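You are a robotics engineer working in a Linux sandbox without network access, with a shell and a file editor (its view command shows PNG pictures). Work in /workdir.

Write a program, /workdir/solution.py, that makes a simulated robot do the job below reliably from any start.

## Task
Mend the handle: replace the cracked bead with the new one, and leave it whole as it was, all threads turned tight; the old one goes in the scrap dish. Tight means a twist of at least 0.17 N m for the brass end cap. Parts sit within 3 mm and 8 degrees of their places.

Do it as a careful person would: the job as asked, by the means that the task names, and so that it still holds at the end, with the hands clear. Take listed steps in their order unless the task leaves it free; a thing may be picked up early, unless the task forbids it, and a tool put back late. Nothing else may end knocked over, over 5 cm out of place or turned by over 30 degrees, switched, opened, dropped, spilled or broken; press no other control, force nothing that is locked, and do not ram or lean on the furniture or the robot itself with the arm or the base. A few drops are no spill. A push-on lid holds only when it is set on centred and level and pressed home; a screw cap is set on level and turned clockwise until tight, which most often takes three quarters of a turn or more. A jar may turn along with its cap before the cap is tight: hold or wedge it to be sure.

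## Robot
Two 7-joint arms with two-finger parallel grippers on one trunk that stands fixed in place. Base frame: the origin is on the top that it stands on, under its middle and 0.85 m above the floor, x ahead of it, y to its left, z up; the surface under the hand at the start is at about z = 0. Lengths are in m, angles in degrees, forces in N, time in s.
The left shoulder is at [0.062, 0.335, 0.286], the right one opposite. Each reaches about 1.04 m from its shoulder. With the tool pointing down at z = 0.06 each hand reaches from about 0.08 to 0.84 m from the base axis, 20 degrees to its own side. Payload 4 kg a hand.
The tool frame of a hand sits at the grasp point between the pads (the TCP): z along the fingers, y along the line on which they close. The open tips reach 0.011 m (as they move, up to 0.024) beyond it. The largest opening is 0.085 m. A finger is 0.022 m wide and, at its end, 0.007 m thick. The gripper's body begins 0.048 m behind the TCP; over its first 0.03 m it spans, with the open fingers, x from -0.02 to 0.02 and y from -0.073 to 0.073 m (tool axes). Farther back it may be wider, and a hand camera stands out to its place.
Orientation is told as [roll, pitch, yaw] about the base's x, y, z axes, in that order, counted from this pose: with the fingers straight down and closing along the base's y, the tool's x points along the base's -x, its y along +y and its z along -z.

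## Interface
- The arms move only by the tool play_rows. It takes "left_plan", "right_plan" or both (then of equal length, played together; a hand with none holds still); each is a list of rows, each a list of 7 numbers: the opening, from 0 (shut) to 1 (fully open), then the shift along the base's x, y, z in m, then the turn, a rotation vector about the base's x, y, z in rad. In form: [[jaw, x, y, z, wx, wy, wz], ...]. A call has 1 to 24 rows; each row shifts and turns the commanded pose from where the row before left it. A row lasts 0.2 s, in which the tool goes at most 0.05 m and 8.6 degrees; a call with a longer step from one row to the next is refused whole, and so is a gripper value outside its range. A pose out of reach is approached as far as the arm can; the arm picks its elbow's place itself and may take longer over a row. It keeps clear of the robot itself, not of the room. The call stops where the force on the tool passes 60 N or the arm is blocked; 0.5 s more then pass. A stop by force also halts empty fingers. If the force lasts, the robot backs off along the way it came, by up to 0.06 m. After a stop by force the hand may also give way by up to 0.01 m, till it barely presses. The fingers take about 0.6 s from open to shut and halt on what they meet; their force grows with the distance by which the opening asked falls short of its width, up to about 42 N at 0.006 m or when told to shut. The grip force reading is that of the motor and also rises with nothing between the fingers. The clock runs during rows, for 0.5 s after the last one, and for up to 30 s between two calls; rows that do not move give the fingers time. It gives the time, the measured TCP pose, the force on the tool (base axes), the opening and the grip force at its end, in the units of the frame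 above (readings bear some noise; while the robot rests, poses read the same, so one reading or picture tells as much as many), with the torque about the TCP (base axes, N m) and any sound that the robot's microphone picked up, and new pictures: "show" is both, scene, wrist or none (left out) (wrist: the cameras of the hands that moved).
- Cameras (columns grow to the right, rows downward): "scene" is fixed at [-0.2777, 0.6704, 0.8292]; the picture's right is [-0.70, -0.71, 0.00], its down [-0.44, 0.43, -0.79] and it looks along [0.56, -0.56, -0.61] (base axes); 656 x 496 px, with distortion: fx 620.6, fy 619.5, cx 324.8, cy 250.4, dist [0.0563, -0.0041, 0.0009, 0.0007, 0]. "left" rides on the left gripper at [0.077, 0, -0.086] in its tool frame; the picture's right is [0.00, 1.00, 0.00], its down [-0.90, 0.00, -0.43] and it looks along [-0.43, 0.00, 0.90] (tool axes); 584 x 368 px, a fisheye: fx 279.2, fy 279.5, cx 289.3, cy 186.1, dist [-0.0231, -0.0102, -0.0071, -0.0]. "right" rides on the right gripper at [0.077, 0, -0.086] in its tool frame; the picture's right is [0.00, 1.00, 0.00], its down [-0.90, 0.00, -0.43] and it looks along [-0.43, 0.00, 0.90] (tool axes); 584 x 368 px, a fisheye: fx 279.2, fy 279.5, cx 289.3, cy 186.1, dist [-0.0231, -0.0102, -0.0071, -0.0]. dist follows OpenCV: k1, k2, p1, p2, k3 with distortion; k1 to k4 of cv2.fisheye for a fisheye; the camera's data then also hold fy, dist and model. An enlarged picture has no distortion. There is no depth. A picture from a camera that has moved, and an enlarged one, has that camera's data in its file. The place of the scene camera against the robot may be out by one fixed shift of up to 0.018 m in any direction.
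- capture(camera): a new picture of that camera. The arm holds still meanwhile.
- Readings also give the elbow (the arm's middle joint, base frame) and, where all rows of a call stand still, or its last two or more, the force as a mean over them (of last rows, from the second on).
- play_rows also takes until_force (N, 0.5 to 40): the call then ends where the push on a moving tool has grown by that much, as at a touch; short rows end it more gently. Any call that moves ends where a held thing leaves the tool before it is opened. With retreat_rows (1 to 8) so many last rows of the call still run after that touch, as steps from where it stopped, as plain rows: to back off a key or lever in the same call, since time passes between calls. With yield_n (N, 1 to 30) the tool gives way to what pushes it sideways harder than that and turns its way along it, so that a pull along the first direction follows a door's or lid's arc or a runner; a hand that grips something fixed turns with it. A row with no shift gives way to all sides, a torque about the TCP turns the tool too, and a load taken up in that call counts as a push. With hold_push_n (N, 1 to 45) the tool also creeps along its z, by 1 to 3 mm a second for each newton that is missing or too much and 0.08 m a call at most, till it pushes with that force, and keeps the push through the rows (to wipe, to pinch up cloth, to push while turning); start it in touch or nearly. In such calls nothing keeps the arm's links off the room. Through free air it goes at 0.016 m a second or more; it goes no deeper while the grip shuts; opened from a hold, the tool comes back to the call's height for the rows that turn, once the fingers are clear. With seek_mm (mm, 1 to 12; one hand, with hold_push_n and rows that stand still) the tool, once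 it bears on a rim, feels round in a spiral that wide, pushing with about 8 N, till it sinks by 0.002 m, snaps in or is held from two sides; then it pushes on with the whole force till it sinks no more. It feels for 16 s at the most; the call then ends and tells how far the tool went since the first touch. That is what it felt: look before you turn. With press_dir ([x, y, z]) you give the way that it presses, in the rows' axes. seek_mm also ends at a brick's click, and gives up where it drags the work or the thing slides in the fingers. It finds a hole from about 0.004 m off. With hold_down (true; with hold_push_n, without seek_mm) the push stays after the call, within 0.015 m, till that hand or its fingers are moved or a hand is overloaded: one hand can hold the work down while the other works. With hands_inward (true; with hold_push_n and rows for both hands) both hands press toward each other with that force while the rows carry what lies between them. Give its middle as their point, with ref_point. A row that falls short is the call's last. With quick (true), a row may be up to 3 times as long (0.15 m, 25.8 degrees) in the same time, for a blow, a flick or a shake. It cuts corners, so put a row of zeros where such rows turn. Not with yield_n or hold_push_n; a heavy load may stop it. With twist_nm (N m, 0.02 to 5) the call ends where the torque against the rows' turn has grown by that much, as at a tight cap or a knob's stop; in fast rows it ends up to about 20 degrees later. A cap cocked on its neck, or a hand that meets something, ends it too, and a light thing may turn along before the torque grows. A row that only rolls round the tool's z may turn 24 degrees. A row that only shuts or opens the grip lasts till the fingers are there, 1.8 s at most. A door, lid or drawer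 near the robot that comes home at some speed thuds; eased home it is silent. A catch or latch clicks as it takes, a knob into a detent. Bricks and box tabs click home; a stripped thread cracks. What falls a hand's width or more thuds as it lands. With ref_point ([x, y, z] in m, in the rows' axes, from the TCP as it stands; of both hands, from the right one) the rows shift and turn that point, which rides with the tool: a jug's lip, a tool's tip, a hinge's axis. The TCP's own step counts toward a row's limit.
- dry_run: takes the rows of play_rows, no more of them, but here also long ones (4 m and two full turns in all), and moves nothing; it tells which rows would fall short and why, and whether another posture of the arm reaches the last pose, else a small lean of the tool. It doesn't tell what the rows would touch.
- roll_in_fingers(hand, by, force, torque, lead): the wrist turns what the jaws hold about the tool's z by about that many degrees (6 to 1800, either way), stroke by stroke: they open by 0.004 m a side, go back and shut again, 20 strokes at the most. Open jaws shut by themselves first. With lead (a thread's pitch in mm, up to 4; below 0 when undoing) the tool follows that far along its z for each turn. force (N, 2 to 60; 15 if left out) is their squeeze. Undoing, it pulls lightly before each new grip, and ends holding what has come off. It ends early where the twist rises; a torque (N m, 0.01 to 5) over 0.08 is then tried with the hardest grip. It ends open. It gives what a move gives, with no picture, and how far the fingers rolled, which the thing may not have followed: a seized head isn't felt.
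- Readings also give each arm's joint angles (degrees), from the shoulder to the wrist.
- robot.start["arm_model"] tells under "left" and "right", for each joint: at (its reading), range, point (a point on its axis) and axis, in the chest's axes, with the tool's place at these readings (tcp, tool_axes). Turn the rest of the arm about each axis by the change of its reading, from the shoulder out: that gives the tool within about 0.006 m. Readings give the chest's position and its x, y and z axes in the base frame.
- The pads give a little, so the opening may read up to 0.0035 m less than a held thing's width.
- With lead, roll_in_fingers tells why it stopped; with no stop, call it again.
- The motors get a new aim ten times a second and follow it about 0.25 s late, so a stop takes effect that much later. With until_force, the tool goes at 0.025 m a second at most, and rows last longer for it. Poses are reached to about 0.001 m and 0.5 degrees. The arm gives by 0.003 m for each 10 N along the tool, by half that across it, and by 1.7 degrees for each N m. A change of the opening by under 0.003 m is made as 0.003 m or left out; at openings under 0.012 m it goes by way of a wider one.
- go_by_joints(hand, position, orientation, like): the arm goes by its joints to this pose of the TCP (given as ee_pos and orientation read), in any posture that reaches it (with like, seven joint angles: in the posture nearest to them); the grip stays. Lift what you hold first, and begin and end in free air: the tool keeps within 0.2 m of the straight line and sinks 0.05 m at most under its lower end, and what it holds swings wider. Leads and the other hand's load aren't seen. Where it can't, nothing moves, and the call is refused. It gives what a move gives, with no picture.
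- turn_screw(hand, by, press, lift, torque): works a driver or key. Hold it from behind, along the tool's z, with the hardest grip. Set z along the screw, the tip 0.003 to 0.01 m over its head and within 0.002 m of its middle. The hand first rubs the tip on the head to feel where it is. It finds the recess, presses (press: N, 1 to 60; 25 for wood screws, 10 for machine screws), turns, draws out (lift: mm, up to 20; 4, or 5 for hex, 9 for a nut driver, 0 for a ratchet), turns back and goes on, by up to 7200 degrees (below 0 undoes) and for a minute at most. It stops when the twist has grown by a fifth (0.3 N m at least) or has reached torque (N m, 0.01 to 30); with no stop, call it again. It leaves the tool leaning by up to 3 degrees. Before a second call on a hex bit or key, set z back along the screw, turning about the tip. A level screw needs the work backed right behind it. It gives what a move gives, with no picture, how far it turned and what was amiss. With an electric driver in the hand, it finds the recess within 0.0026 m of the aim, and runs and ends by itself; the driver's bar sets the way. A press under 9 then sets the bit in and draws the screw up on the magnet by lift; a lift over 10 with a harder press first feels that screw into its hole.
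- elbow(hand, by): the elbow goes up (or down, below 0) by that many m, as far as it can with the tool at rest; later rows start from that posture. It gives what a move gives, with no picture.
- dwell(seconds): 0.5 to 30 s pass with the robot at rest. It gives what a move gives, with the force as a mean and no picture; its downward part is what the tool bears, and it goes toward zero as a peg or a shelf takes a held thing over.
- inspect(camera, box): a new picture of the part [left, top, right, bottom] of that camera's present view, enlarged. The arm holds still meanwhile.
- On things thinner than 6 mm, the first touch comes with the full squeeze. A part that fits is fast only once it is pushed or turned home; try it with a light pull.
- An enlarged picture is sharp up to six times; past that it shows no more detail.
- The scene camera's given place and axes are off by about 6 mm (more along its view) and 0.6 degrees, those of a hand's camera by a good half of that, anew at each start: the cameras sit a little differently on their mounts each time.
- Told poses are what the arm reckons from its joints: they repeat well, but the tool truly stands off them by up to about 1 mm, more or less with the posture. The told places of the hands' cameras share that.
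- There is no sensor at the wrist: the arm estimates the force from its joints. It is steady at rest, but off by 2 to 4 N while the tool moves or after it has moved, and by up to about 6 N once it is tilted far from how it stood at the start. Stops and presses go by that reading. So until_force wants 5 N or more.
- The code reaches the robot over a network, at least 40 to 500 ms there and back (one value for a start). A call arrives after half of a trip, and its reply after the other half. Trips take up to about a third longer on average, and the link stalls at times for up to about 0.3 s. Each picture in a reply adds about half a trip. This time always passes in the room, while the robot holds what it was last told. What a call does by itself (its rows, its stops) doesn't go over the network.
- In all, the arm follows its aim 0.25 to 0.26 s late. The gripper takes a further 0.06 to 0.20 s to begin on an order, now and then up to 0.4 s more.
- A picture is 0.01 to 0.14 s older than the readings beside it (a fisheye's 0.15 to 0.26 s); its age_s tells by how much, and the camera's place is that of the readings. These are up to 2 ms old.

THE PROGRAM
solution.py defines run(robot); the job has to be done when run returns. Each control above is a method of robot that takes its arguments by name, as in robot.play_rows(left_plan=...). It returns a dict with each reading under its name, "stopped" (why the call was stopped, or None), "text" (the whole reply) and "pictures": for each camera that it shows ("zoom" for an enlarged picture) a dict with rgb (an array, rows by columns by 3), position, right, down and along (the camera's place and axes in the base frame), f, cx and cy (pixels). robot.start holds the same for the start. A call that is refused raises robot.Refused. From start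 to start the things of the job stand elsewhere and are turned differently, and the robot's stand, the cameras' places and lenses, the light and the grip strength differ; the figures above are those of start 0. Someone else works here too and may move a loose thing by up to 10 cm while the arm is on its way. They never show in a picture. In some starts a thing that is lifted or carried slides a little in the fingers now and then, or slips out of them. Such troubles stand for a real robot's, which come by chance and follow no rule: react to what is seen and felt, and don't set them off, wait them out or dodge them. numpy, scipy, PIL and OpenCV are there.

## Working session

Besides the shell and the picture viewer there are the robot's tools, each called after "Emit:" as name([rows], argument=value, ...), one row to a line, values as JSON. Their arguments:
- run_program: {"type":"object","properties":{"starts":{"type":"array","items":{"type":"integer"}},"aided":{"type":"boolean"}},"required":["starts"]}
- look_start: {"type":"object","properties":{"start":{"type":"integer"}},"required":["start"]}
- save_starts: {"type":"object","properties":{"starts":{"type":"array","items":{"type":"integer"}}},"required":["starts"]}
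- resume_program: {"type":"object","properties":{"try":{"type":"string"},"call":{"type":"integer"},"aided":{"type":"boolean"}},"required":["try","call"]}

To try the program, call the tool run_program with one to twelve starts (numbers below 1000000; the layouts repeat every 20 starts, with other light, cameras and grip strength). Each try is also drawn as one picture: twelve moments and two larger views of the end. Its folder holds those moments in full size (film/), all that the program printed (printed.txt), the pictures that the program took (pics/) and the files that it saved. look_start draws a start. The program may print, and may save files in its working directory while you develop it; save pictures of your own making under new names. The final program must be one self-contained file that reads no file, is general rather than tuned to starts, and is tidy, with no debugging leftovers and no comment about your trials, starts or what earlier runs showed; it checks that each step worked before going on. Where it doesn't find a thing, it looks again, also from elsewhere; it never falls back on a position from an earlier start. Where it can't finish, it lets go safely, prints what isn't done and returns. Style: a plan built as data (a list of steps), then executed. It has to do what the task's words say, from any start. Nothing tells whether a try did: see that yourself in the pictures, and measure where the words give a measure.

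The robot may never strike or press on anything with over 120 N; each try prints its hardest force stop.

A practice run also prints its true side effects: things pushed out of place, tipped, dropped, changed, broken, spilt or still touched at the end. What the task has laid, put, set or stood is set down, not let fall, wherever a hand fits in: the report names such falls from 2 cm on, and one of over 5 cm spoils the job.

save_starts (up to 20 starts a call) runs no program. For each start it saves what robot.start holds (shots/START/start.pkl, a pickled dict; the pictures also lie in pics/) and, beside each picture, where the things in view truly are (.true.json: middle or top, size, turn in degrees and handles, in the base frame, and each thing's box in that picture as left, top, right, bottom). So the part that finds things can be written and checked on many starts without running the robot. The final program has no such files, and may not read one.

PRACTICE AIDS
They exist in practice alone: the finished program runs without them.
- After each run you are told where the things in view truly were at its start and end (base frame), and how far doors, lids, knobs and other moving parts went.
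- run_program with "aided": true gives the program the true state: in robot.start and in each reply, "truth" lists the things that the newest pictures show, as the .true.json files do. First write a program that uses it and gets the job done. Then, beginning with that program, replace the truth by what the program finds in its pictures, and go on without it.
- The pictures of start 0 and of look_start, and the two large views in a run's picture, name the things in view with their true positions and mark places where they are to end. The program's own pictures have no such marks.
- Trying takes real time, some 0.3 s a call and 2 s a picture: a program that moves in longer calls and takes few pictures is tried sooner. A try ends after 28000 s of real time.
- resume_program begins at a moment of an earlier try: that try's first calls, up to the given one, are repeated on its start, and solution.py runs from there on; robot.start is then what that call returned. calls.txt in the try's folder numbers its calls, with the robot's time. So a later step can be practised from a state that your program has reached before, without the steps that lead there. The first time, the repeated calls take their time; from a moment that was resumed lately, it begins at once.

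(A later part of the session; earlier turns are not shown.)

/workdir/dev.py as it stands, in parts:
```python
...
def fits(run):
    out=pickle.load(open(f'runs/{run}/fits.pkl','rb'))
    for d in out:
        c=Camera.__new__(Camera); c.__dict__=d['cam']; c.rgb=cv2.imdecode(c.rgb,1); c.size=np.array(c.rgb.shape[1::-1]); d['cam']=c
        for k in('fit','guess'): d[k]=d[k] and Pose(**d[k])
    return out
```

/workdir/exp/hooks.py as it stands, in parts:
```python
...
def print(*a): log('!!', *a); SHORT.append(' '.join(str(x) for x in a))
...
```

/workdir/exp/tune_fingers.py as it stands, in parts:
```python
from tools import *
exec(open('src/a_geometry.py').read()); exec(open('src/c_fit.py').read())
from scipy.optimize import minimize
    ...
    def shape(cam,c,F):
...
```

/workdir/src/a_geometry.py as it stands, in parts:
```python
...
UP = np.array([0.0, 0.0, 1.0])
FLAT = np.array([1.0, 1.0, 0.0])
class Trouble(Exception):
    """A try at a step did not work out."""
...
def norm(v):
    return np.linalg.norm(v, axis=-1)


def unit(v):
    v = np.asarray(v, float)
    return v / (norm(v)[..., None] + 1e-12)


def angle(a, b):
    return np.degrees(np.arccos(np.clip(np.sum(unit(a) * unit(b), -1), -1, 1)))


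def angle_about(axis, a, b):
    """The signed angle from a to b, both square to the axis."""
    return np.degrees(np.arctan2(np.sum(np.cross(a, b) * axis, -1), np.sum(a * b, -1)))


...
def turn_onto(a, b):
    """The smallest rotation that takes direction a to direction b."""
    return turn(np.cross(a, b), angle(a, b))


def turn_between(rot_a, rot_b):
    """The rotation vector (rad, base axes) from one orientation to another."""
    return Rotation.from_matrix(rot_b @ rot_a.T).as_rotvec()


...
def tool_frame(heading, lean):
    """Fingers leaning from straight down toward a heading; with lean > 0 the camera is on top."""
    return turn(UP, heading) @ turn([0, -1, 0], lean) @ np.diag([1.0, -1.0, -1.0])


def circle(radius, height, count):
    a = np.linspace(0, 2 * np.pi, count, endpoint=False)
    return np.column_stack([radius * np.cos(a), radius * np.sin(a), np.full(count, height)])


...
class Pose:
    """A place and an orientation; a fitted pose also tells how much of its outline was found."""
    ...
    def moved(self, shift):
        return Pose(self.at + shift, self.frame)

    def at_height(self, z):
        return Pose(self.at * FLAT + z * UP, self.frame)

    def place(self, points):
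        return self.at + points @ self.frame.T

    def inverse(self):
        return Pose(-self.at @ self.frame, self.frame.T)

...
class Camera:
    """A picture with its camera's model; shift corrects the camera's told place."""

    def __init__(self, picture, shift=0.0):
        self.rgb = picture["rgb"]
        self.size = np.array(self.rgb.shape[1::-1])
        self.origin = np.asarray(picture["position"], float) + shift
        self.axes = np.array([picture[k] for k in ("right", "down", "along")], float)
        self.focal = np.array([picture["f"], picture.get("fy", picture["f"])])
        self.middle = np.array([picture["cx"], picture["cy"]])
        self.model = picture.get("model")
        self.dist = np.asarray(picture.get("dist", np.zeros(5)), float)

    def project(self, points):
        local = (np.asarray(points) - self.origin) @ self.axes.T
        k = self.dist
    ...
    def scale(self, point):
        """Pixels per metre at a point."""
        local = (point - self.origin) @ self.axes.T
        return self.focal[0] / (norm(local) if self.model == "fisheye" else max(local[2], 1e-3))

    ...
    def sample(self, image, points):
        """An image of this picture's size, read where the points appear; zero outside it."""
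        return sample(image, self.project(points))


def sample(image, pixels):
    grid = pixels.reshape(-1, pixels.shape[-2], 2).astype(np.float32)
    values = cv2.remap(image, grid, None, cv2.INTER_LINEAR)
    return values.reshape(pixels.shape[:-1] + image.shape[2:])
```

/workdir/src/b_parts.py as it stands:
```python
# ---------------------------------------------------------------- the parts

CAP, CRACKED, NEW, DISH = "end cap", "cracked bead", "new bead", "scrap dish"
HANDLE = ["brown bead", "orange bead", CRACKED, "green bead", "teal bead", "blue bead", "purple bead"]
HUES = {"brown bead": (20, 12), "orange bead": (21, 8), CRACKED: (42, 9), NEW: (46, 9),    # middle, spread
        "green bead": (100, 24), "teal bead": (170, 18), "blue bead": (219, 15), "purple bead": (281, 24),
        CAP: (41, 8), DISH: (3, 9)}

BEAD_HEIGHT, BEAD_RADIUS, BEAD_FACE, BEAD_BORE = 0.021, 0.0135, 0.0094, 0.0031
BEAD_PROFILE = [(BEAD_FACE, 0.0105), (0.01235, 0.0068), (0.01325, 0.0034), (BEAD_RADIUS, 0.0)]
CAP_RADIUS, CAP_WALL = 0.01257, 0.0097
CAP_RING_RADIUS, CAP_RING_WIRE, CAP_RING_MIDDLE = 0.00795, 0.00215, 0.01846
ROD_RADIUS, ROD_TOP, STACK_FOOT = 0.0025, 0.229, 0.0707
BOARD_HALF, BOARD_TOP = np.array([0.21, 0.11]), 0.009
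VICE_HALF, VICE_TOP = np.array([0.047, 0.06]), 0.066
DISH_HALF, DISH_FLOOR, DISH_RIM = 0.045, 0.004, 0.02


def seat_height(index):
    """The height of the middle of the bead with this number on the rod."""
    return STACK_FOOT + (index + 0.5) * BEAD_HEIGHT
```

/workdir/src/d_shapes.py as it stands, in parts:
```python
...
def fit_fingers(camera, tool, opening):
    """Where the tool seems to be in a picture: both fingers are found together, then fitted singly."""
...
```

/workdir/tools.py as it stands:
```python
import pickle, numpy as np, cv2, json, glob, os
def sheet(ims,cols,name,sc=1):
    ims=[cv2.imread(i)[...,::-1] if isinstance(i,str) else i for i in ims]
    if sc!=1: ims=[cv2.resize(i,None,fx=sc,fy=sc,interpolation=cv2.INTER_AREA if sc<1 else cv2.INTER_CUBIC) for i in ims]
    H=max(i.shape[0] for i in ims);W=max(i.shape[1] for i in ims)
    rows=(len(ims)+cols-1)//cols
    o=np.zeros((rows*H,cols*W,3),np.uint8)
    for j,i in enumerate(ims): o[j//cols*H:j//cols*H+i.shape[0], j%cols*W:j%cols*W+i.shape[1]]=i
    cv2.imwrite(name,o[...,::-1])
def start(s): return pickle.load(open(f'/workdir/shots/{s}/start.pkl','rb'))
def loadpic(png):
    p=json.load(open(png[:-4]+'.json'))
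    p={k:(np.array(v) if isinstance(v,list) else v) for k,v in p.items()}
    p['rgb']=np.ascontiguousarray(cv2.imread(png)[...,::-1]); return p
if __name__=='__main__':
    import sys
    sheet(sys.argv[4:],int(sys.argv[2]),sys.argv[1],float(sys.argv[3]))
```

Emit:
resume_program(try="012_start2", call=257, aided=true)

```text
start 2: the program ran to its end; ended at 638 s after 23 calls; force stops 0; side effects: bead purple is still touched; picture: runs/013_start2/film.png
truly, at the start (base frame, m): brown bead middle [0.208, 0.0, 0.081], turned -90.0 degrees; orange bead middle [0.208, 0.0, 0.102], turned -90.0 degrees; new bead middle [0.143, 0.201, 0.02], turned -39.0 degrees; green bead middle [0.208, 0.0, 0.144], turned -90.0 degrees; teal bead middle [0.208, 0.0, 0.165], turned -90.0 degrees; blue bead middle [0.208, 0.0, 0.186], turned -90.0 degrees; purple bead middle [0.208, 0.0, 0.207], turned -90.0 degrees; brass end cap middle [0.208, 0.0, 0.235], turned -90.0 degrees; cracked bead middle [0.208, 0.0, 0.123], turned -90.0 degrees; scrap dish top [0.238, -0.14, 0.013], turned -90.0 degrees; label printer power switch middle [0.64, -0.21, 0.073], turned to -7.0 degrees (shut -7.0, open 7.0); eyelet press lever middle [0.395, -0.48, 0.299], turned to -0.0 degrees (shut 0.0, open 50.0); parcel scale tare button middle [0.614, -0.095, 0.019], slid to -0.0 (shut 0.0, open 0.002); label printer print button middle [0.64, -0.305, 0.07], slid to -0.0 (shut 0.0, open 0.002); scrap dish middle [0.238, -0.14, 0.019], turned -90.0 degrees; label printer lid middle [0.716, -0.26, 0.095], turned to -0.0 degrees (shut 0.0, open 100.0)
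truly, at the end (base frame, m): brown bead middle [0.208, 0.001, 0.081], turned -91.0 degrees; orange bead middle [0.207, 0.001, 0.102], turned -91.0 degrees; new bead middle [0.207, 0.0, 0.123], turned -39.0 degrees; green bead middle [0.207, 0.0, 0.144], turned -71.0 degrees; teal bead middle [0.207, 0.0, 0.165], turned 77.0 degrees; blue bead middle [0.207, 0.0, 0.186], turned -68.0 degrees; purple bead middle [0.208, 0.0, 0.207], turned 71.0 degrees; brass end cap middle [0.146, -0.118, 0.026], turned -50.0 degrees; cracked bead middle [0.238, -0.14, 0.024], turned -118.0 degrees; scrap dish top [0.238, -0.14, 0.013], turned -90.0 degrees; handle vice middle [0.211, 0.0, 0.119], turned -90.0 degrees; mending board middle [0.208, 0.0, 0.005], turned -90.0 degrees; scrap dish middle [0.238, -0.14, 0.019], turned -90.0 degrees; eyelet press lever middle [0.395, -0.48, 0.299], turned to -0.0 degrees (shut 0.0, open 50.0); work table second drawer middle [0.125, 0.145, -0.146], slid to 0.0 (shut 0.0, open 0.296); eyelet press ram middle [0.42, -0.48, 0.109], slid to -0.0 (shut 0.0, open 0.022)
truly, parts that move: label printer power switch turns from -7 (shut) to 7 (open) degrees: -7 at the start, -7 to -7 on the way, -7 at the end; eyelet press lever turns from 0 (shut) to 50 (open) degrees: -0 at the start, -0 to -0 on the way, -0 at the end; parcel scale tare button slides from 0 (shut) to 2 (open) mm: -0 at the start, -0 to -0 on the way, -0 at the end; label printer print button slides from 0 (shut) to 2 (open) mm: -0 at the start, -0 to -0 on the way, -0 at the end; label printer lid turns from 0 (shut) to 100 (open) degrees: -0 at the start, -0 to -0 on the way, -0 at the end; eyelet press ram slides from 0 (shut) to 22 (open) mm: -0 at the start, -0 to -0 on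 the way, -0 at the end; work table second drawer slides from 0 (shut) to 296 (open) mm: 0 at the start, 0 to 0 on the way, 0 at the end
sked; the commanded pose now lies on the row's line, as far along as the tool got [([0.206, 0.002, 0.24], 0)]
seek t566.5 [217.3   7.  219.9] [-0.2 60.2 29.6] [-1.2, -1.1, -0.8] 0.0265 stopped in row 3 (left hand): it sank and bears again, or is held from two sides; the commanded pose is now the measured one [([0.207, 0.001, 0.207], 0)]
touch t573.0 [217.1   7.3 243.1] [-0.3 60.2 29.6] [-0.7, -2.7, -1.6] 0.0265 stopped in row 9 (left hand): the force on the tool changed by as much as was asked; the commanded pose now lies on the row's line, as far along as the tool got [([0.207, 0.001, 0.23], 0)]
spiral t578.2 [216.9   7.2 243. ] [-0.4 60.3 29.5] [-1.0, -1.6, 3.6] 0.0269 None [([0.207, 0.001, 0.23], 0)]
spiral t583.5 [216.8   7.3 243. ] [-0.4 60.3 29.5] [-1.0, -1.3, 3.5] 0.0269 None [([0.207, 0.001, 0.23], 0)]
touch t589.1 [215.    7.4 252.1] [-0.1 60.2 29.6] [-1.3, -0.7, -2.1] 0.0269 stopped in row 5 (left hand): the force on the tool changed by as much as was asked; the commanded pose now lies on the row's line, as far along as the tool got [([0.205, 0.002, 0.24], 0)]
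spiral t594.2 [215.2   7.2 252. ] [-0.2 60.4 29.6] [-2.1, 0.0, 5.6] 0.0265 None [([0.205, 0.001, 0.24], 0)]
spiral t599.5 [215.8   7.8 252. ] [-0.2 60.4 29.6] [-1.9, 0.1, 5.2] 0.0269 None [([0.206, 0.002, 0.239], 0)]
touch t606.7 [217.5   5.6 231.3] [-0.2 60.4 29.6] [-1.1, -0.1, -3.8] 0.0269 None [([0.208, 0.0, 0.219], 0)]
spiral t611.8 [217.3   5.7 219.6] [-0.1 60.5 29.6] [-1.5, 0.6, 4.4] 0.0269 None [([0.207, 0.0, 0.207], 0)]
touch t617.4 [214.8   8.2 251.8] [-0.1 60.5 29.6] [-2.2, 0.6, -2.3] 0.0269 stopped in row 5 (left hand): the force on the tool changed by as much as was asked; the commanded pose now lies on the row's line, as far along as the tool got [([0.205, 0.002, 0.24], 0)]
seek t626.1 [216.8   6.2 219.9] [ 0.1 60.4 29.7] [-1.8, -0.4, -2.4] 0.0269 stopped in row 3 (left hand): it sank and bears again, or is held from two sides; the commanded pose is now the measured one [([0.207, 0.0, 0.207], 0)]
touch t632.6 [218.    5.3 243.1] [ 0.1 60.4 29.8] [-1.2, -1.0, -2.5] 0.0265 stopped in row 9 (left hand): the force on the tool changed by as much as was asked; the commanded pose now lies on the row's line, as far along as the tool got [([0.208, 0.0, 0.231], 0)]
seek t638.0 [218.2   6.  219.7] [ 0.1 60.6 29.7] [0.1, -0.5, -2.5] 0.0265 stopped in row 3 (left hand): it sank and bears again, or is held from two sides; the commanded pose is now the measured one [([0.208, 0.0, 0.207], 0)]
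```

```bash
cd /workdir
python3 - <<'E'
from dev import *
for s in range(20):
    T={}
    for c in('scene','left','right'):
        for t in json.load(open(f'shots/{s}/pics/000_{c}.true.json'))['things']: T.setdefault(t['name'],t)
    out=[]
    for n,t in T.items():
        p=t.get('centre') or t.get('top')
        if p is None or 'bead' in n or 'cap' in n or 'dish' in n or 'vice' in n or 'board' in n or 'table' in n or 'drawer' in n or 'button' in n or 'switch' in n: continue
        if p[2]<-0.02: continue
        sz=t.get('size') or [0,0,0]
        if p[1]>0.1 or s==18: out.append('%s(%.2f,%.2f,top%.2f)'%(n[:14],p[0],p[1],p[2]+sz[-1]/2))
    print(s,' '.join(out))
E
grep -o "el0\.[0-9]*" runs/012_start{2,4,7}/log.txt | sort | uniq -c | awk '{print $2}' | awk -F: '!a[$1]++'
```

```text
0 
1 
2 
3 
4 bag handle lea(0.71,0.28,top0.27)
5 
6 
7 
8 
9 
10 
11 
12 
13 bag handle lea(0.70,0.32,top0.27)
14 bag handle lea(0.69,0.33,top0.27)
15 
16 bag handle lea(0.70,0.27,top0.27)
17 
18 eyelet press l(0.17,0.06,top0.30) eyelet press r(0.17,0.03,top0.11) label printer (0.39,-0.27,top0.10)
19 
runs/012_start2/log.txt:el0.24
runs/012_start4/log.txt:el0.41
runs/012_start7/log.txt:el0.24
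```

View /workdir/runs/012_start7/film.png

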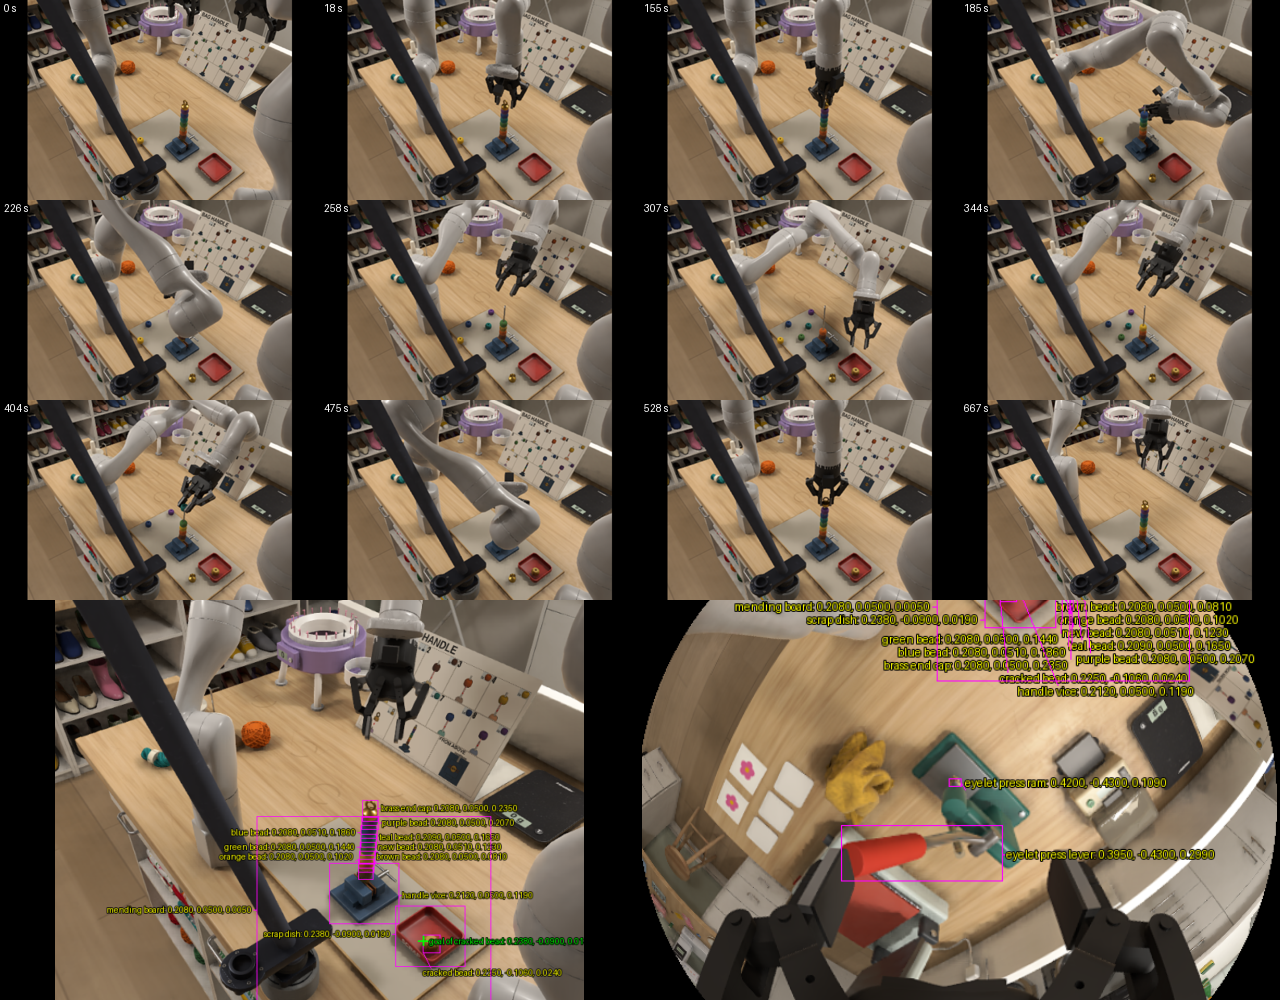

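```bash
cd /workdir && ls runs/012_start7 runs/012_start7/pics | head -30; cat runs/012_start7/pics/*138*json; python3 - <<'E'
import pickle,numpy as np
from scipy.spatial.transform import Rotation as Ro
from tools import *
np.set_printoptions(precision=2,suppress=True)
for s in (4,5,6,11,18,19):
    d=pickle.load(open(f'runs/010_start{s}/data.pkl','rb'))
    st=start(s); p=st['pictures']['left']
    R0=Ro.from_euler('xyz',st['left_orientation'],degrees=True).as_matrix()@np.diag([-1,1,-1])
    A0=R0.T@np.array([p['right'],p['down'],p['along']]).T; o0=(np.array(p['position'])-st['left_ee_pos'])@R0
    for k,v in d.items():
        p=v['pic']; R=np.array(v['R'])
        if p.get('model'):
            A=R.T@np.array([p['right'],p['down'],p['along']]).T
            print(s,k,((np.array(p['position'])-v['pos'])@R-o0)*1e3,np.degrees(Ro.from_matrix(A@A0.T).as_rotvec()))
E
```

```text
runs/012_start7:
calls.txt
film
film.png
fits.pkl
log.txt
pics
printed.txt
solution.py

runs/012_start7/pics:
000_left.json
000_left.png
000_right.json
000_right.png
000_scene.json
000_scene.png
005_zoom.json
005_zoom.png
010_left.json
010_left.png
011_zoom.json
011_zoom.png
015_zoom.json
015_zoom.png
025_zoom.json
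025_zoom.png
029_zoom.json
029_zoom.png
040_zoom.json
4 over [-0.51 -0.05 -0.46] [-0.05 -0.01  0.01]
5 over [-0.01  1.09  0.27] [ 0.02 -0.04  0.  ]
6 over [-0.39 -0.25 -0.41] [-0.1  -0.09 -0.  ]
11 over [-0.32  0.99  0.1 ] [ 0.07 -0.12 -0.01]
18 over [0.1 0.1 0.1] [ 0.02 -0.    0.02]
19 over [ 0.01 -0.9   0.14] [-0.07 -0.03  0.01]cat: 'runs/012_start7/pics/*138*json': No such file or directory
```

```bash
cd /workdir && python3 - <<'E'
from dev import *
import re
for s in (2,7):
    st=start(s); lens=Camera(st['pictures']['left'])
    T0=Pose(np.array(st['left_ee_pos']),Rotation.from_euler('xyz',st['left_orientation'],degrees=True).as_matrix()@tool_frame(180,0))
    eye=T0.inverse()@Pose(lens.origin,lens.axes.T)
    L=open(f'runs/012_start{s}/log.txt').read().split('\n')
    F={d['n']:d for d in fits(f'012_start{s}') if d['kind']=='part'}
    pos=None
    for i,l in enumerate(L):
        m=re.match(r'\d+ (play_rows|roll).*? t\d+/\d+ \[(.*?)\] (\(.*?\))',l)
        if m: pos=np.array(m[2].split(),float)/1e3; hl=m[3]
        m=re.match(r"(\d+) inspect .*'box': (\[.*\])",l)
        if m and 'check_grip' in L[i+2]:
            b=eval(m[2]); d=F[int(m[1])]
            z=lens.ray([(b[0]+b[2])/2-.5,(b[1]+b[3])/2-.5])@lens.axes.T
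            Rl=d['cam'].axes.T@turn_onto([0,0,1],z).T; R=Rl@eye.frame.T
            print(s,d['part'],hl,'cam-eye',((d['cam'].origin-pos)@R-eye.at)*1e3,'grip',(d['fit'].at-pos)@R*1e3)
E
```

```text
2 end cap (h60 l1) cam-eye [ 8.11 -2.75 14.16] grip [-3.27 -1.2  22.5 ]
2 purple bead (h-160 l60) cam-eye [12.42 -2.22 19.76] grip [-8.41  0.13 12.33]
2 blue bead (h180 l60) cam-eye [12.72 -2.49 20.32] grip [-8.57  0.05 12.09]
2 teal bead (h20 l60) cam-eye [12.49 -4.   20.29] grip [-10.51  -1.67  11.42]
2 green bead (h100 l60) cam-eye [12.6  -3.41 20.73] grip [-8.   -0.87 14.42]
2 cracked bead (h10 l60) cam-eye [12.32 -4.15 19.94] grip [-7.68 -1.92 13.23]
2 new bead (h30 l60) cam-eye [18.99 -3.87 30.43] grip [-8.78 -2.1  12.43]
2 green bead (h40 l55) cam-eye [18.47 -4.14 29.17] grip [-8.09 -1.8   8.77]
2 teal bead (h40 l55) cam-eye [19.   -4.24 29.91] grip [-8.82 -1.69 12.61]
2 blue bead (h50 l60) cam-eye [18.95 -4.06 30.98] grip [-9.29 -1.73 13.09]
2 purple bead (h-150 l60) cam-eye [19.07 -2.47 29.66] grip [-9.72 -0.24 12.55]
2 purple bead (h-160 l60) cam-eye [18.68 -1.83 29.78] grip [-9.76  0.38 13.26]
2 purple bead (h-160 l60) cam-eye [18.39 -2.11 29.15] grip [-9.83  0.1  13.05]
2 purple bead (h-160 l60) cam-eye [18.55 -2.09 29.23] grip [-9.79  0.13 12.92]
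7 end cap (h80 l1) cam-eye [14.61 -5.49 15.81] grip [-3.8  -1.43 20.3 ]
7 purple bead (h100 l60) cam-eye [18.36 -6.46 22.25] grip [-9.99 -1.09 14.13]
7 blue bead (h160 l60) cam-eye [17.78 -5.61 21.29] grip [-9.63 -0.17 14.06]
7 teal bead (h-160 l60) cam-eye [17.78 -5.09 21.53] grip [-10.43   0.2   13.51]
7 green bead (h-140 l60) cam-eye [18.07 -4.93 21.05] grip [-8.14  0.66 12.26]
7 cracked bead (h-140 l60) cam-eye [18.09 -5.05 21.23] grip [-8.22  0.37 12.89]
7 new bead (h-170 l55) cam-eye [23.57 -5.57 30.83] grip [-9.7   0.13 11.35]
7 green bead (h-150 l55) cam-eye [23.69 -5.1  30.65] grip [-10.06   0.19  11.61]
7 teal bead (h-180 l50) cam-eye [23.41 -5.06 30.45] grip [-9.92  0.06 12.08]
7 blue bead (h180 l55) cam-eye [23.34 -5.16 30.84] grip [-9.58  0.4  12.32]
7 purple bead (h50 l60) cam-eye [24.19 -6.8  31.86] grip [-12.01  -1.27  10.84]
7 purple bead (h50 l59) cam-eye [24.56 -5.54 32.42] grip [-11.75  -1.47  11.23]
7 purple bead (h50 l59) cam-eye [24.32 -5.33 31.88] grip [-11.83  -1.28  11.13]
7 end cap (h50 l0) cam-eye [ 8.9  -6.9   8.91] grip [-2.74 -1.42 21.53]
```

```bash
cd /workdir
python3 - <<'E'
from dev import *
ims=[]
for s in (2,4,7):
    F=[d for d in fits(f'012_start{s}') if d['kind']=='part' and d['part'] in (NEW,CRACKED) and d['fit']]
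    for d in F[:5]:
        cam,f=d['cam'],d['fit']; c=cam.project(f.at); r=.02*cam.scale(f.at)
        ims.append(cv2.putText(cv2.resize(cv2.getRectSubPix(cam.rgb,(int(2*r),int(2*r)),tuple(map(float,c))),(240,240)),d['part'][:3],(2,14),0,.5,(255,255,255)))
        H=cam.sample(hsv(cam),f.at+circle(.008,0,32)@cam.axes); print(s,d['part'],np.median(H,0))
sheet(ims,5,'view/nc.png')
E
```

```text
2 new bead [45.28  0.78  0.73]
2 cracked bead [40.59  0.66  0.42]
2 cracked bead [40.52  0.51  0.47]
2 new bead [43.82  0.79  0.58]
2 new bead [43.66  0.76  0.51]
4 new bead [41.58  0.79  0.64]
4 cracked bead [37.78  0.68  0.47]
4 cracked bead [38.41  0.66  0.44]
4 new bead [40.83  0.77  0.68]
4 new bead [40.52  0.77  0.52]
7 new bead [42.81  0.76  0.86]
7 cracked bead [37.93  0.69  0.38]
7 cracked bead [39.06  0.7   0.5 ]
7 new bead [42.39  0.79  0.67]
7 new bead [40.72  0.79  0.5 ]
```

View /workdir/view/nc.png

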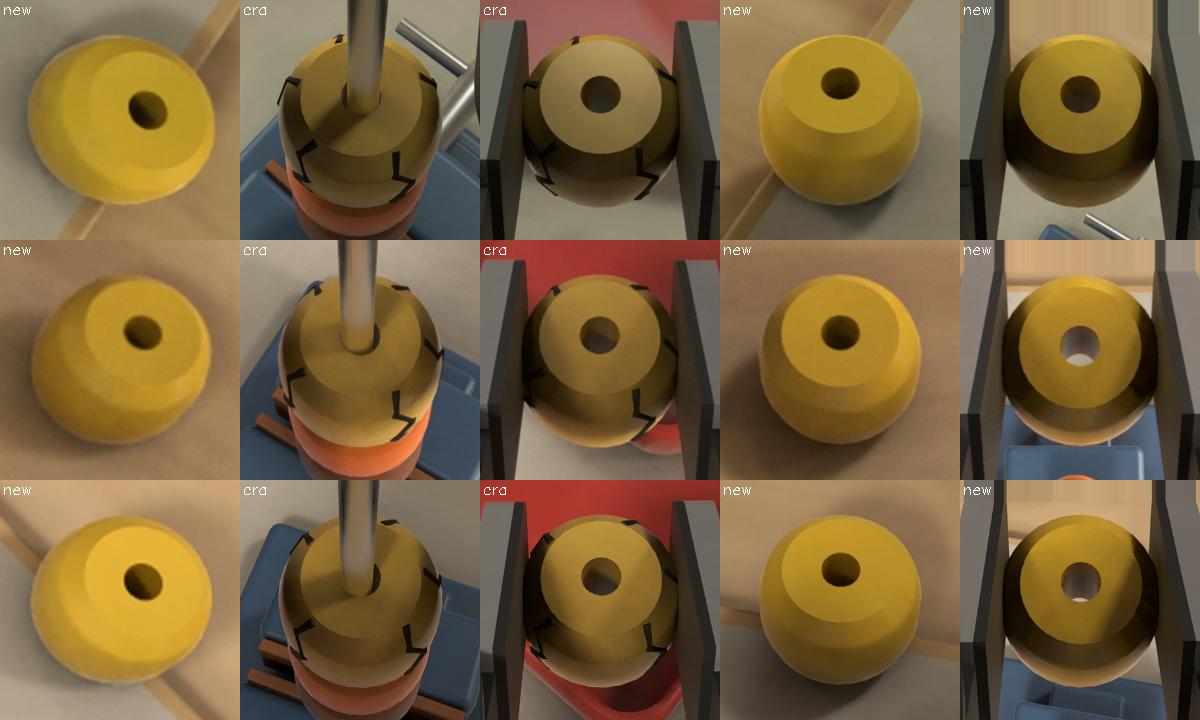

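```bash
cd /workdir && cp -r src src_v1 && python3 - <<'E'
import re
def sub(path,a,b,n=1):
    s=open(path).read(); assert s.count(a)>=1,(path,a); open(path,'w').write(s.replace(a,b) if n==0 else s.replace(a,b,n))
sub('src/a_geometry.py','''    """A picture with its camera's model; shift corrects the camera's told place."""

    def __init__(self, picture, shift=0.0):
        self.rgb = picture["rgb"]
        self.size = np.array(self.rgb.shape[1::-1])
        self.origin = np.asarray(picture["position"], float) + shift
''','''    """A picture with its camera's model; origin, if given, replaces the camera's told place."""

    def __init__(self, picture, origin=None):
        self.rgb = picture["rgb"]
        self.size = np.array(self.rgb.shape[1::-1])
        self.origin = np.asarray(picture["position"] if origin is None else origin, float)
''')
sub('src/b_parts.py','''DISH_HALF, DISH_FLOOR, DISH_RIM = 0.045, 0.004, 0.02
''','''DISH_HALF, DISH_FLOOR, DISH_RIM = 0.045, 0.004, 0.02
CAP_SEAT = STACK_FOOT + len(HANDLE) * BEAD_HEIGHT + CAP_WALL / 2
LEDGE = ROD_TOP - 0.0095    # where the rod's thread ends and a bead's foot may catch
THREAD_PITCH = 0.8          # mm per turn
THREAD_TURN = 1464          # degrees from where the cap's thread catches to where it is tight
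THREAD_LENGTH = THREAD_PITCH * THREAD_TURN / 360 / 1000
''')
E
cat > src/f_arm.py <<'E'
# ---------------------------------------------------------------- one arm with its hand and camera

FULL_OPENING, OPEN, NARROW, SHUT = 0.085, 0.042, 0.036, 0.0
BRISK, STEADY, SLOW, CREEP = 0.035, 0.02, 0.012, 0.002    # metres per row
TOUCH = 6                                                 # N
HIGH_ELBOW = 0.55


class Arm:
    def __init__(self, robot, hand):
        self.robot, self.hand = robot, hand
        self.jaw = 1.0
        self.note(robot.start)
        self.lens, self.first_tool = Camera(robot.start["pictures"][hand]), self.tool
        self.eye = self.tool.inverse() @ Pose(self.lens.origin, self.lens.axes.T)
        model = robot.start["arm_model"][hand]
        chain = np.array([*(model["point"][i] for i in (1, 3, 5)), model["tcp"]])
        self.shoulder = robot.start["chest position"] + chain[0] @ robot.start["chest axes"]
        self.upper_arm, self.forearm, self.hand_length = norm(np.diff(chain, axis=0))
        self.easy_joints = [*model["at"][:6], 0.0]

    def note(self, reply):
        turned = Rotation.from_euler("xyz", reply[f"{self.hand}_orientation"], degrees=True).as_matrix()
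        self.tool = Pose(np.array(reply[f"{self.hand}_ee_pos"], float), turned @ tool_frame(180, 0))
        self.opening = reply[f"{self.hand}_opening"]
        self.elbow_height = reply[f"{self.hand}_elbow"][2]
        return reply

    def rows(self, poses, pace, degrees=8.0):
        """Rows from the measured pose through the poses, with a rest at each."""
        rows, here = [], self.tool
        for pose in poses:
            step = np.append(pose.at - here.at, turn_between(here.frame, pose.frame))
            count = int(max(norm(step[:3]) / pace, np.degrees(norm(step[3:])) / degrees)) + 1
            rows += [[self.jaw, *(step / count).tolist()]] * count + self.still(1)
            here = pose
        return rows

    def still(self, count):
        return [[self.jaw, 0, 0, 0, 0, 0, 0]] * count

    def play(self, rows, **options):
        """Play rows and tell why they stopped early, if they did."""
        for first in range(0, len(rows), 24):
            plan = {f"{self.hand}_plan": rows[first:first + 24]}
            stopped = self.note(self.robot.play_rows(**plan, **options))["stopped"]
            if stopped:
                return stopped
        return None

    def move(self, *poses, pace=BRISK):
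        stopped = self.play(self.rows(poses, pace) + self.still(1))
        if stopped or norm(self.tool.at - poses[-1].at) > 0.008:
            raise Trouble(stopped or "the hand did not get where it was sent")

    def feel(self, pose, pace=CREEP, force=TOUCH):
        """Go toward a pose as far as the way is free, and tell whether something was met."""
        return self.play(self.rows([pose], pace), until_force=force) is not None

    def seek(self):
        """Bear down lightly and feel round until what is held sinks."""
        self.play(self.still(3), hold_push_n=TOUCH, press_dir=[0, 0, -1], seek_mm=3)

    def set_jaws(self, opening):
        self.jaw = opening / FULL_OPENING
        self.play(self.still(1))

    def roll(self, **options):
        """Turn what is between the fingers; tells how far they rolled and why they stopped."""
        reply = self.note(self.robot.roll_in_fingers(hand=self.hand, **options))
        return abs(reply["fingers rolled"]), reply["stopped"] or ""

    def keep_elbow_high(self):
        if self.elbow_height < HIGH_ELBOW:
            self.note(self.robot.elbow(hand=self.hand, by=HIGH_ELBOW + 0.1 - self.elbow_height))

    def park(self):
        """Draw the hand up and back to its own shoulder."""
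        swing = turn_onto((self.tool.at - self.shoulder) * FLAT, [1, 0, 0])
        rest = Pose(self.shoulder + [0.26, 0, 0.22], swing @ self.tool.frame)
        self.play(self.rows([self.tool.at_height(rest.at[2])], BRISK))
        self.move(rest)

    def verdict(self, poses):
        """What a dry run says of the way through these poses."""
        return self.robot.dry_run(**{f"{self.hand}_plan": self.rows(poses, 4.0, 360.0)})["text"]

    def reaches(self, poses):
        return "fall short" not in self.verdict(poses)

    def go_by_joints(self, pose):
        orientation = Rotation.from_matrix(pose.frame @ tool_frame(180, 0)).as_euler("xyz", degrees=True)
        self.note(self.robot.go_by_joints(hand=self.hand, position=pose.at.tolist(),
                                          orientation=orientation.tolist(), like=self.easy_joints))

    def view(self):
        return Camera(self.robot.capture(camera=self.hand)["pictures"][self.hand], self.tool.place(self.eye.at))

    def zoom(self, point, half):
        """An enlarged picture of a square, 2 * half wide, around a point."""
        point = self.lens.origin + (self.tool @ self.eye).inverse().place(point) @ self.lens.axes
        reach = min(half * self.lens.scale(point), self.lens.size[1] / 2)
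        middle = np.clip(self.lens.project(point), reach, self.lens.size - reach)
        box = np.round([*(middle - reach), *(middle + reach)]).astype(int).tolist()
        return Camera(self.robot.inspect(camera=self.hand, box=box)["pictures"]["zoom"], self.tool.place(self.eye.at))

    def calibrate(self):
        """Find how the camera really sits on the hand, from where it sees the half-open fingers."""
        self.set_jaws(OPEN)
        self.play(self.still(2))
        seen = fit_fingers(self.zoom(self.tool.at, 0.042), self.tool, self.opening)
        if seen.score > 0.6:
            self.eye = self.eye.moved((self.tool.at - seen.at) @ self.tool.frame)
        return seen.score > 0.6

    def joints(self, tools, swing):
        """For tool poses: the elbow's bend, the forearm's twist, the wrist's bend and the hand's roll.

        The elbow is taken to be swung sideways from its highest place by so many degrees.
        """
        wrist = tools.at - self.hand_length * tools.axis - self.shoulder
        out, span = unit(wrist), norm(wrist)[..., None]
        level = unit(np.cross(UP, out))
        hinge = np.cos(np.radians(swing)) * level + np.sin(np.radians(swing)) * np.cross(out, level)
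        along = np.clip((self.upper_arm ** 2 - self.forearm ** 2 + span ** 2) / (2 * span), 0, self.upper_arm)
        elbow = along * out + np.sqrt(self.upper_arm ** 2 - along ** 2) * np.cross(out, hinge)
        forearm = unit(wrist - elbow)
        wrist_hinge = unit(np.cross(forearm, tools.axis))
        return np.stack([angle(elbow, forearm), angle_about(forearm, hinge, wrist_hinge), angle(forearm, tools.axis),
                         angle_about(tools.axis, wrist_hinge, -tools.frame[..., 1])], -1)

    def strain(self, tools):
        """Near 0 in the middle of the joints' ranges, and 1 or more where one of them ends."""
        costs = []
        for swing in (-30, -15, 0, 15, 30):
            share = (self.joints(tools, swing) - [80, 0, 65, 0]) / [58, 150, 46, 168]
            costs.append(np.sum(0.15 * share ** 2 + share ** 12, -1) + (swing / 45) ** 2)
        return np.min(costs, 0)


E
python3 - <<'E'
from tools import *
st=start(0); print(list(st.keys()))
E
grep -h "roll_in" runs/012_start4/log.txt | cut -c100-420; cat exp/fake.py exp/t3.py
```

```text
['stopped', 'text', 't', 'left_ee_pos', 'left_orientation', 'left_force', 'left_torque', 'left_opening', 'left_grip_force', 'left_joint angles', 'left_elbow', 'right_ee_pos', 'right_orientation', 'right_force', 'right_torque', 'right_opening', 'right_grip_force', 'right_joint angles', 'right_elbow', 'chest position', 'chest axes', 'pictures', 'arm_model']
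[ 0.1 -0.3  0.6] op37.5 el0.70 q [ 105    1   63 -157] fingers rolled: -790.0 | strokes: 5
 [ 0.9  1.8 -0.6] op24.8 el0.70 q [ 105    1   64 -155] fingers rolled: -720.0 | strokes: 5 | stopped: it has come off its thread and is still held
46.2] (h70 l1) F [0.6 0.  0.6] op37.3 el0.59 q [103  44  83 175] fingers rolled: 820.0 | strokes: 6
44.3] (h-154 l1) F [ 0.  -0.2  0.3] op36.3 el0.68 q [103  17  66  68] fingers rolled: 630.0 | strokes: 6 | stopped: the twist at the wrist rose to the torque asked for
2] (h-159 l1) F [ 1.  -0.9 -0.3] op37.5 el0.68 q [104  18  66  72] fingers rolled: 1.0 | strokes: 2 | stopped: the twist at the wrist rose to the torque asked for
exec(open('dev.py').read())
import time
def hl(R):
    z = R[:, 2]; x = R[:, 0]; h = z * FLAT + x * FLAT
    return '(h%.0f l%.0f cam%s)' % (np.degrees(np.arctan2(h[1], h[0])), angle(z, -UP), '+' if x[2]>-1e-3 else '-')
def mkjob(s,hand='left'):
    class R: start=start(s)
    job=Job(R); T=truth0(s); job.arm=job.arms[hand=='right']; job.pilot=Pilot(job.arm,job.room); room=job.room
    job.arm.verdict=lambda poses:'ok'
    rod=np.array(T['green bead']['centre'])*FLAT; room.rod=Pose(rod,np.eye(3)); room.board=Pose(rod+BOARD_TOP*UP,turn(UP,0 if s==18 else 90))
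    room.dish=Pose(np.array(T['dishtop']['top'])+.008*UP,np.eye(3))
    n=T['new bead']; room.loose[NEW]=Pose(np.array(n['centre'])-.0005*UP,np.eye(3) if n['tilt']!=90 else turn([0,1,0],90))
    return job
def show(tag,job,tool,target=None,op=OPEN):
    if tool is None: print(tag,None); return
    T=stacked([tool]); print('  ',tag,tool.at*1e3,hl(tool.frame),'q',job.arm.joints(tool).round(),'tight,risk',np.ravel(job.room.crowding(job.arm,T,op,target)))
exec(open('exp/fake.py').read())
for s in (2,4,7,18):
    job=mkjob(s); room=job.room; print('start',s, room.loose[NEW].at*1e3); t0=time.time()
    def sd(tool,opening): show('put '+job.held,job,tool,job.held,opening); room.loose[job.held]=tool@job.grip
    job.set_down=sd
    cap=Pose(room.rod.at+CAP_SEAT*UP,np.eye(3)); tool=job.pilot.choose(grasps(CAP,cap,[0]),rod_way,CAP); show('cap',job,tool,CAP); job.arm.tool=tool; job.arm.hand_roll=job.arm.joints(tool)[3]
    job.held,job.grip=CAP,tool.inverse()@cap; room.threaded.remove(CAP); job.set_aside()
    for part in HANDLE[:1:-1]:
        bead=Pose(room.rod.at+seat_height(room.threaded.index(part))*UP,np.eye(3))
        tool=job.pilot.choose(grasps(part,bead,[60]),job.whole_rod_way,HANDLE[2])
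        job.arm.tool=tool; job.arm.hand_roll=job.arm.joints(tool)[3]
        if part in(CRACKED,HANDLE[-1]): show('rod',job,tool,part)
        job.held,job.grip=part,tool.inverse()@bead; room.threaded.remove(part)
        if part!=CRACKED: job.set_aside()
        else:
            job.pilot.vantage=lambda *a:0; job.dish_in=lambda c:room.dish; job.arm.view=lambda:0; job.scrap()
    try: show('new',job,job.choose_grasp(NEW,WORKING_LEANS),NEW)
    except Trouble as e: print(e)
    print('  time',round(time.time()-t0,1))
```

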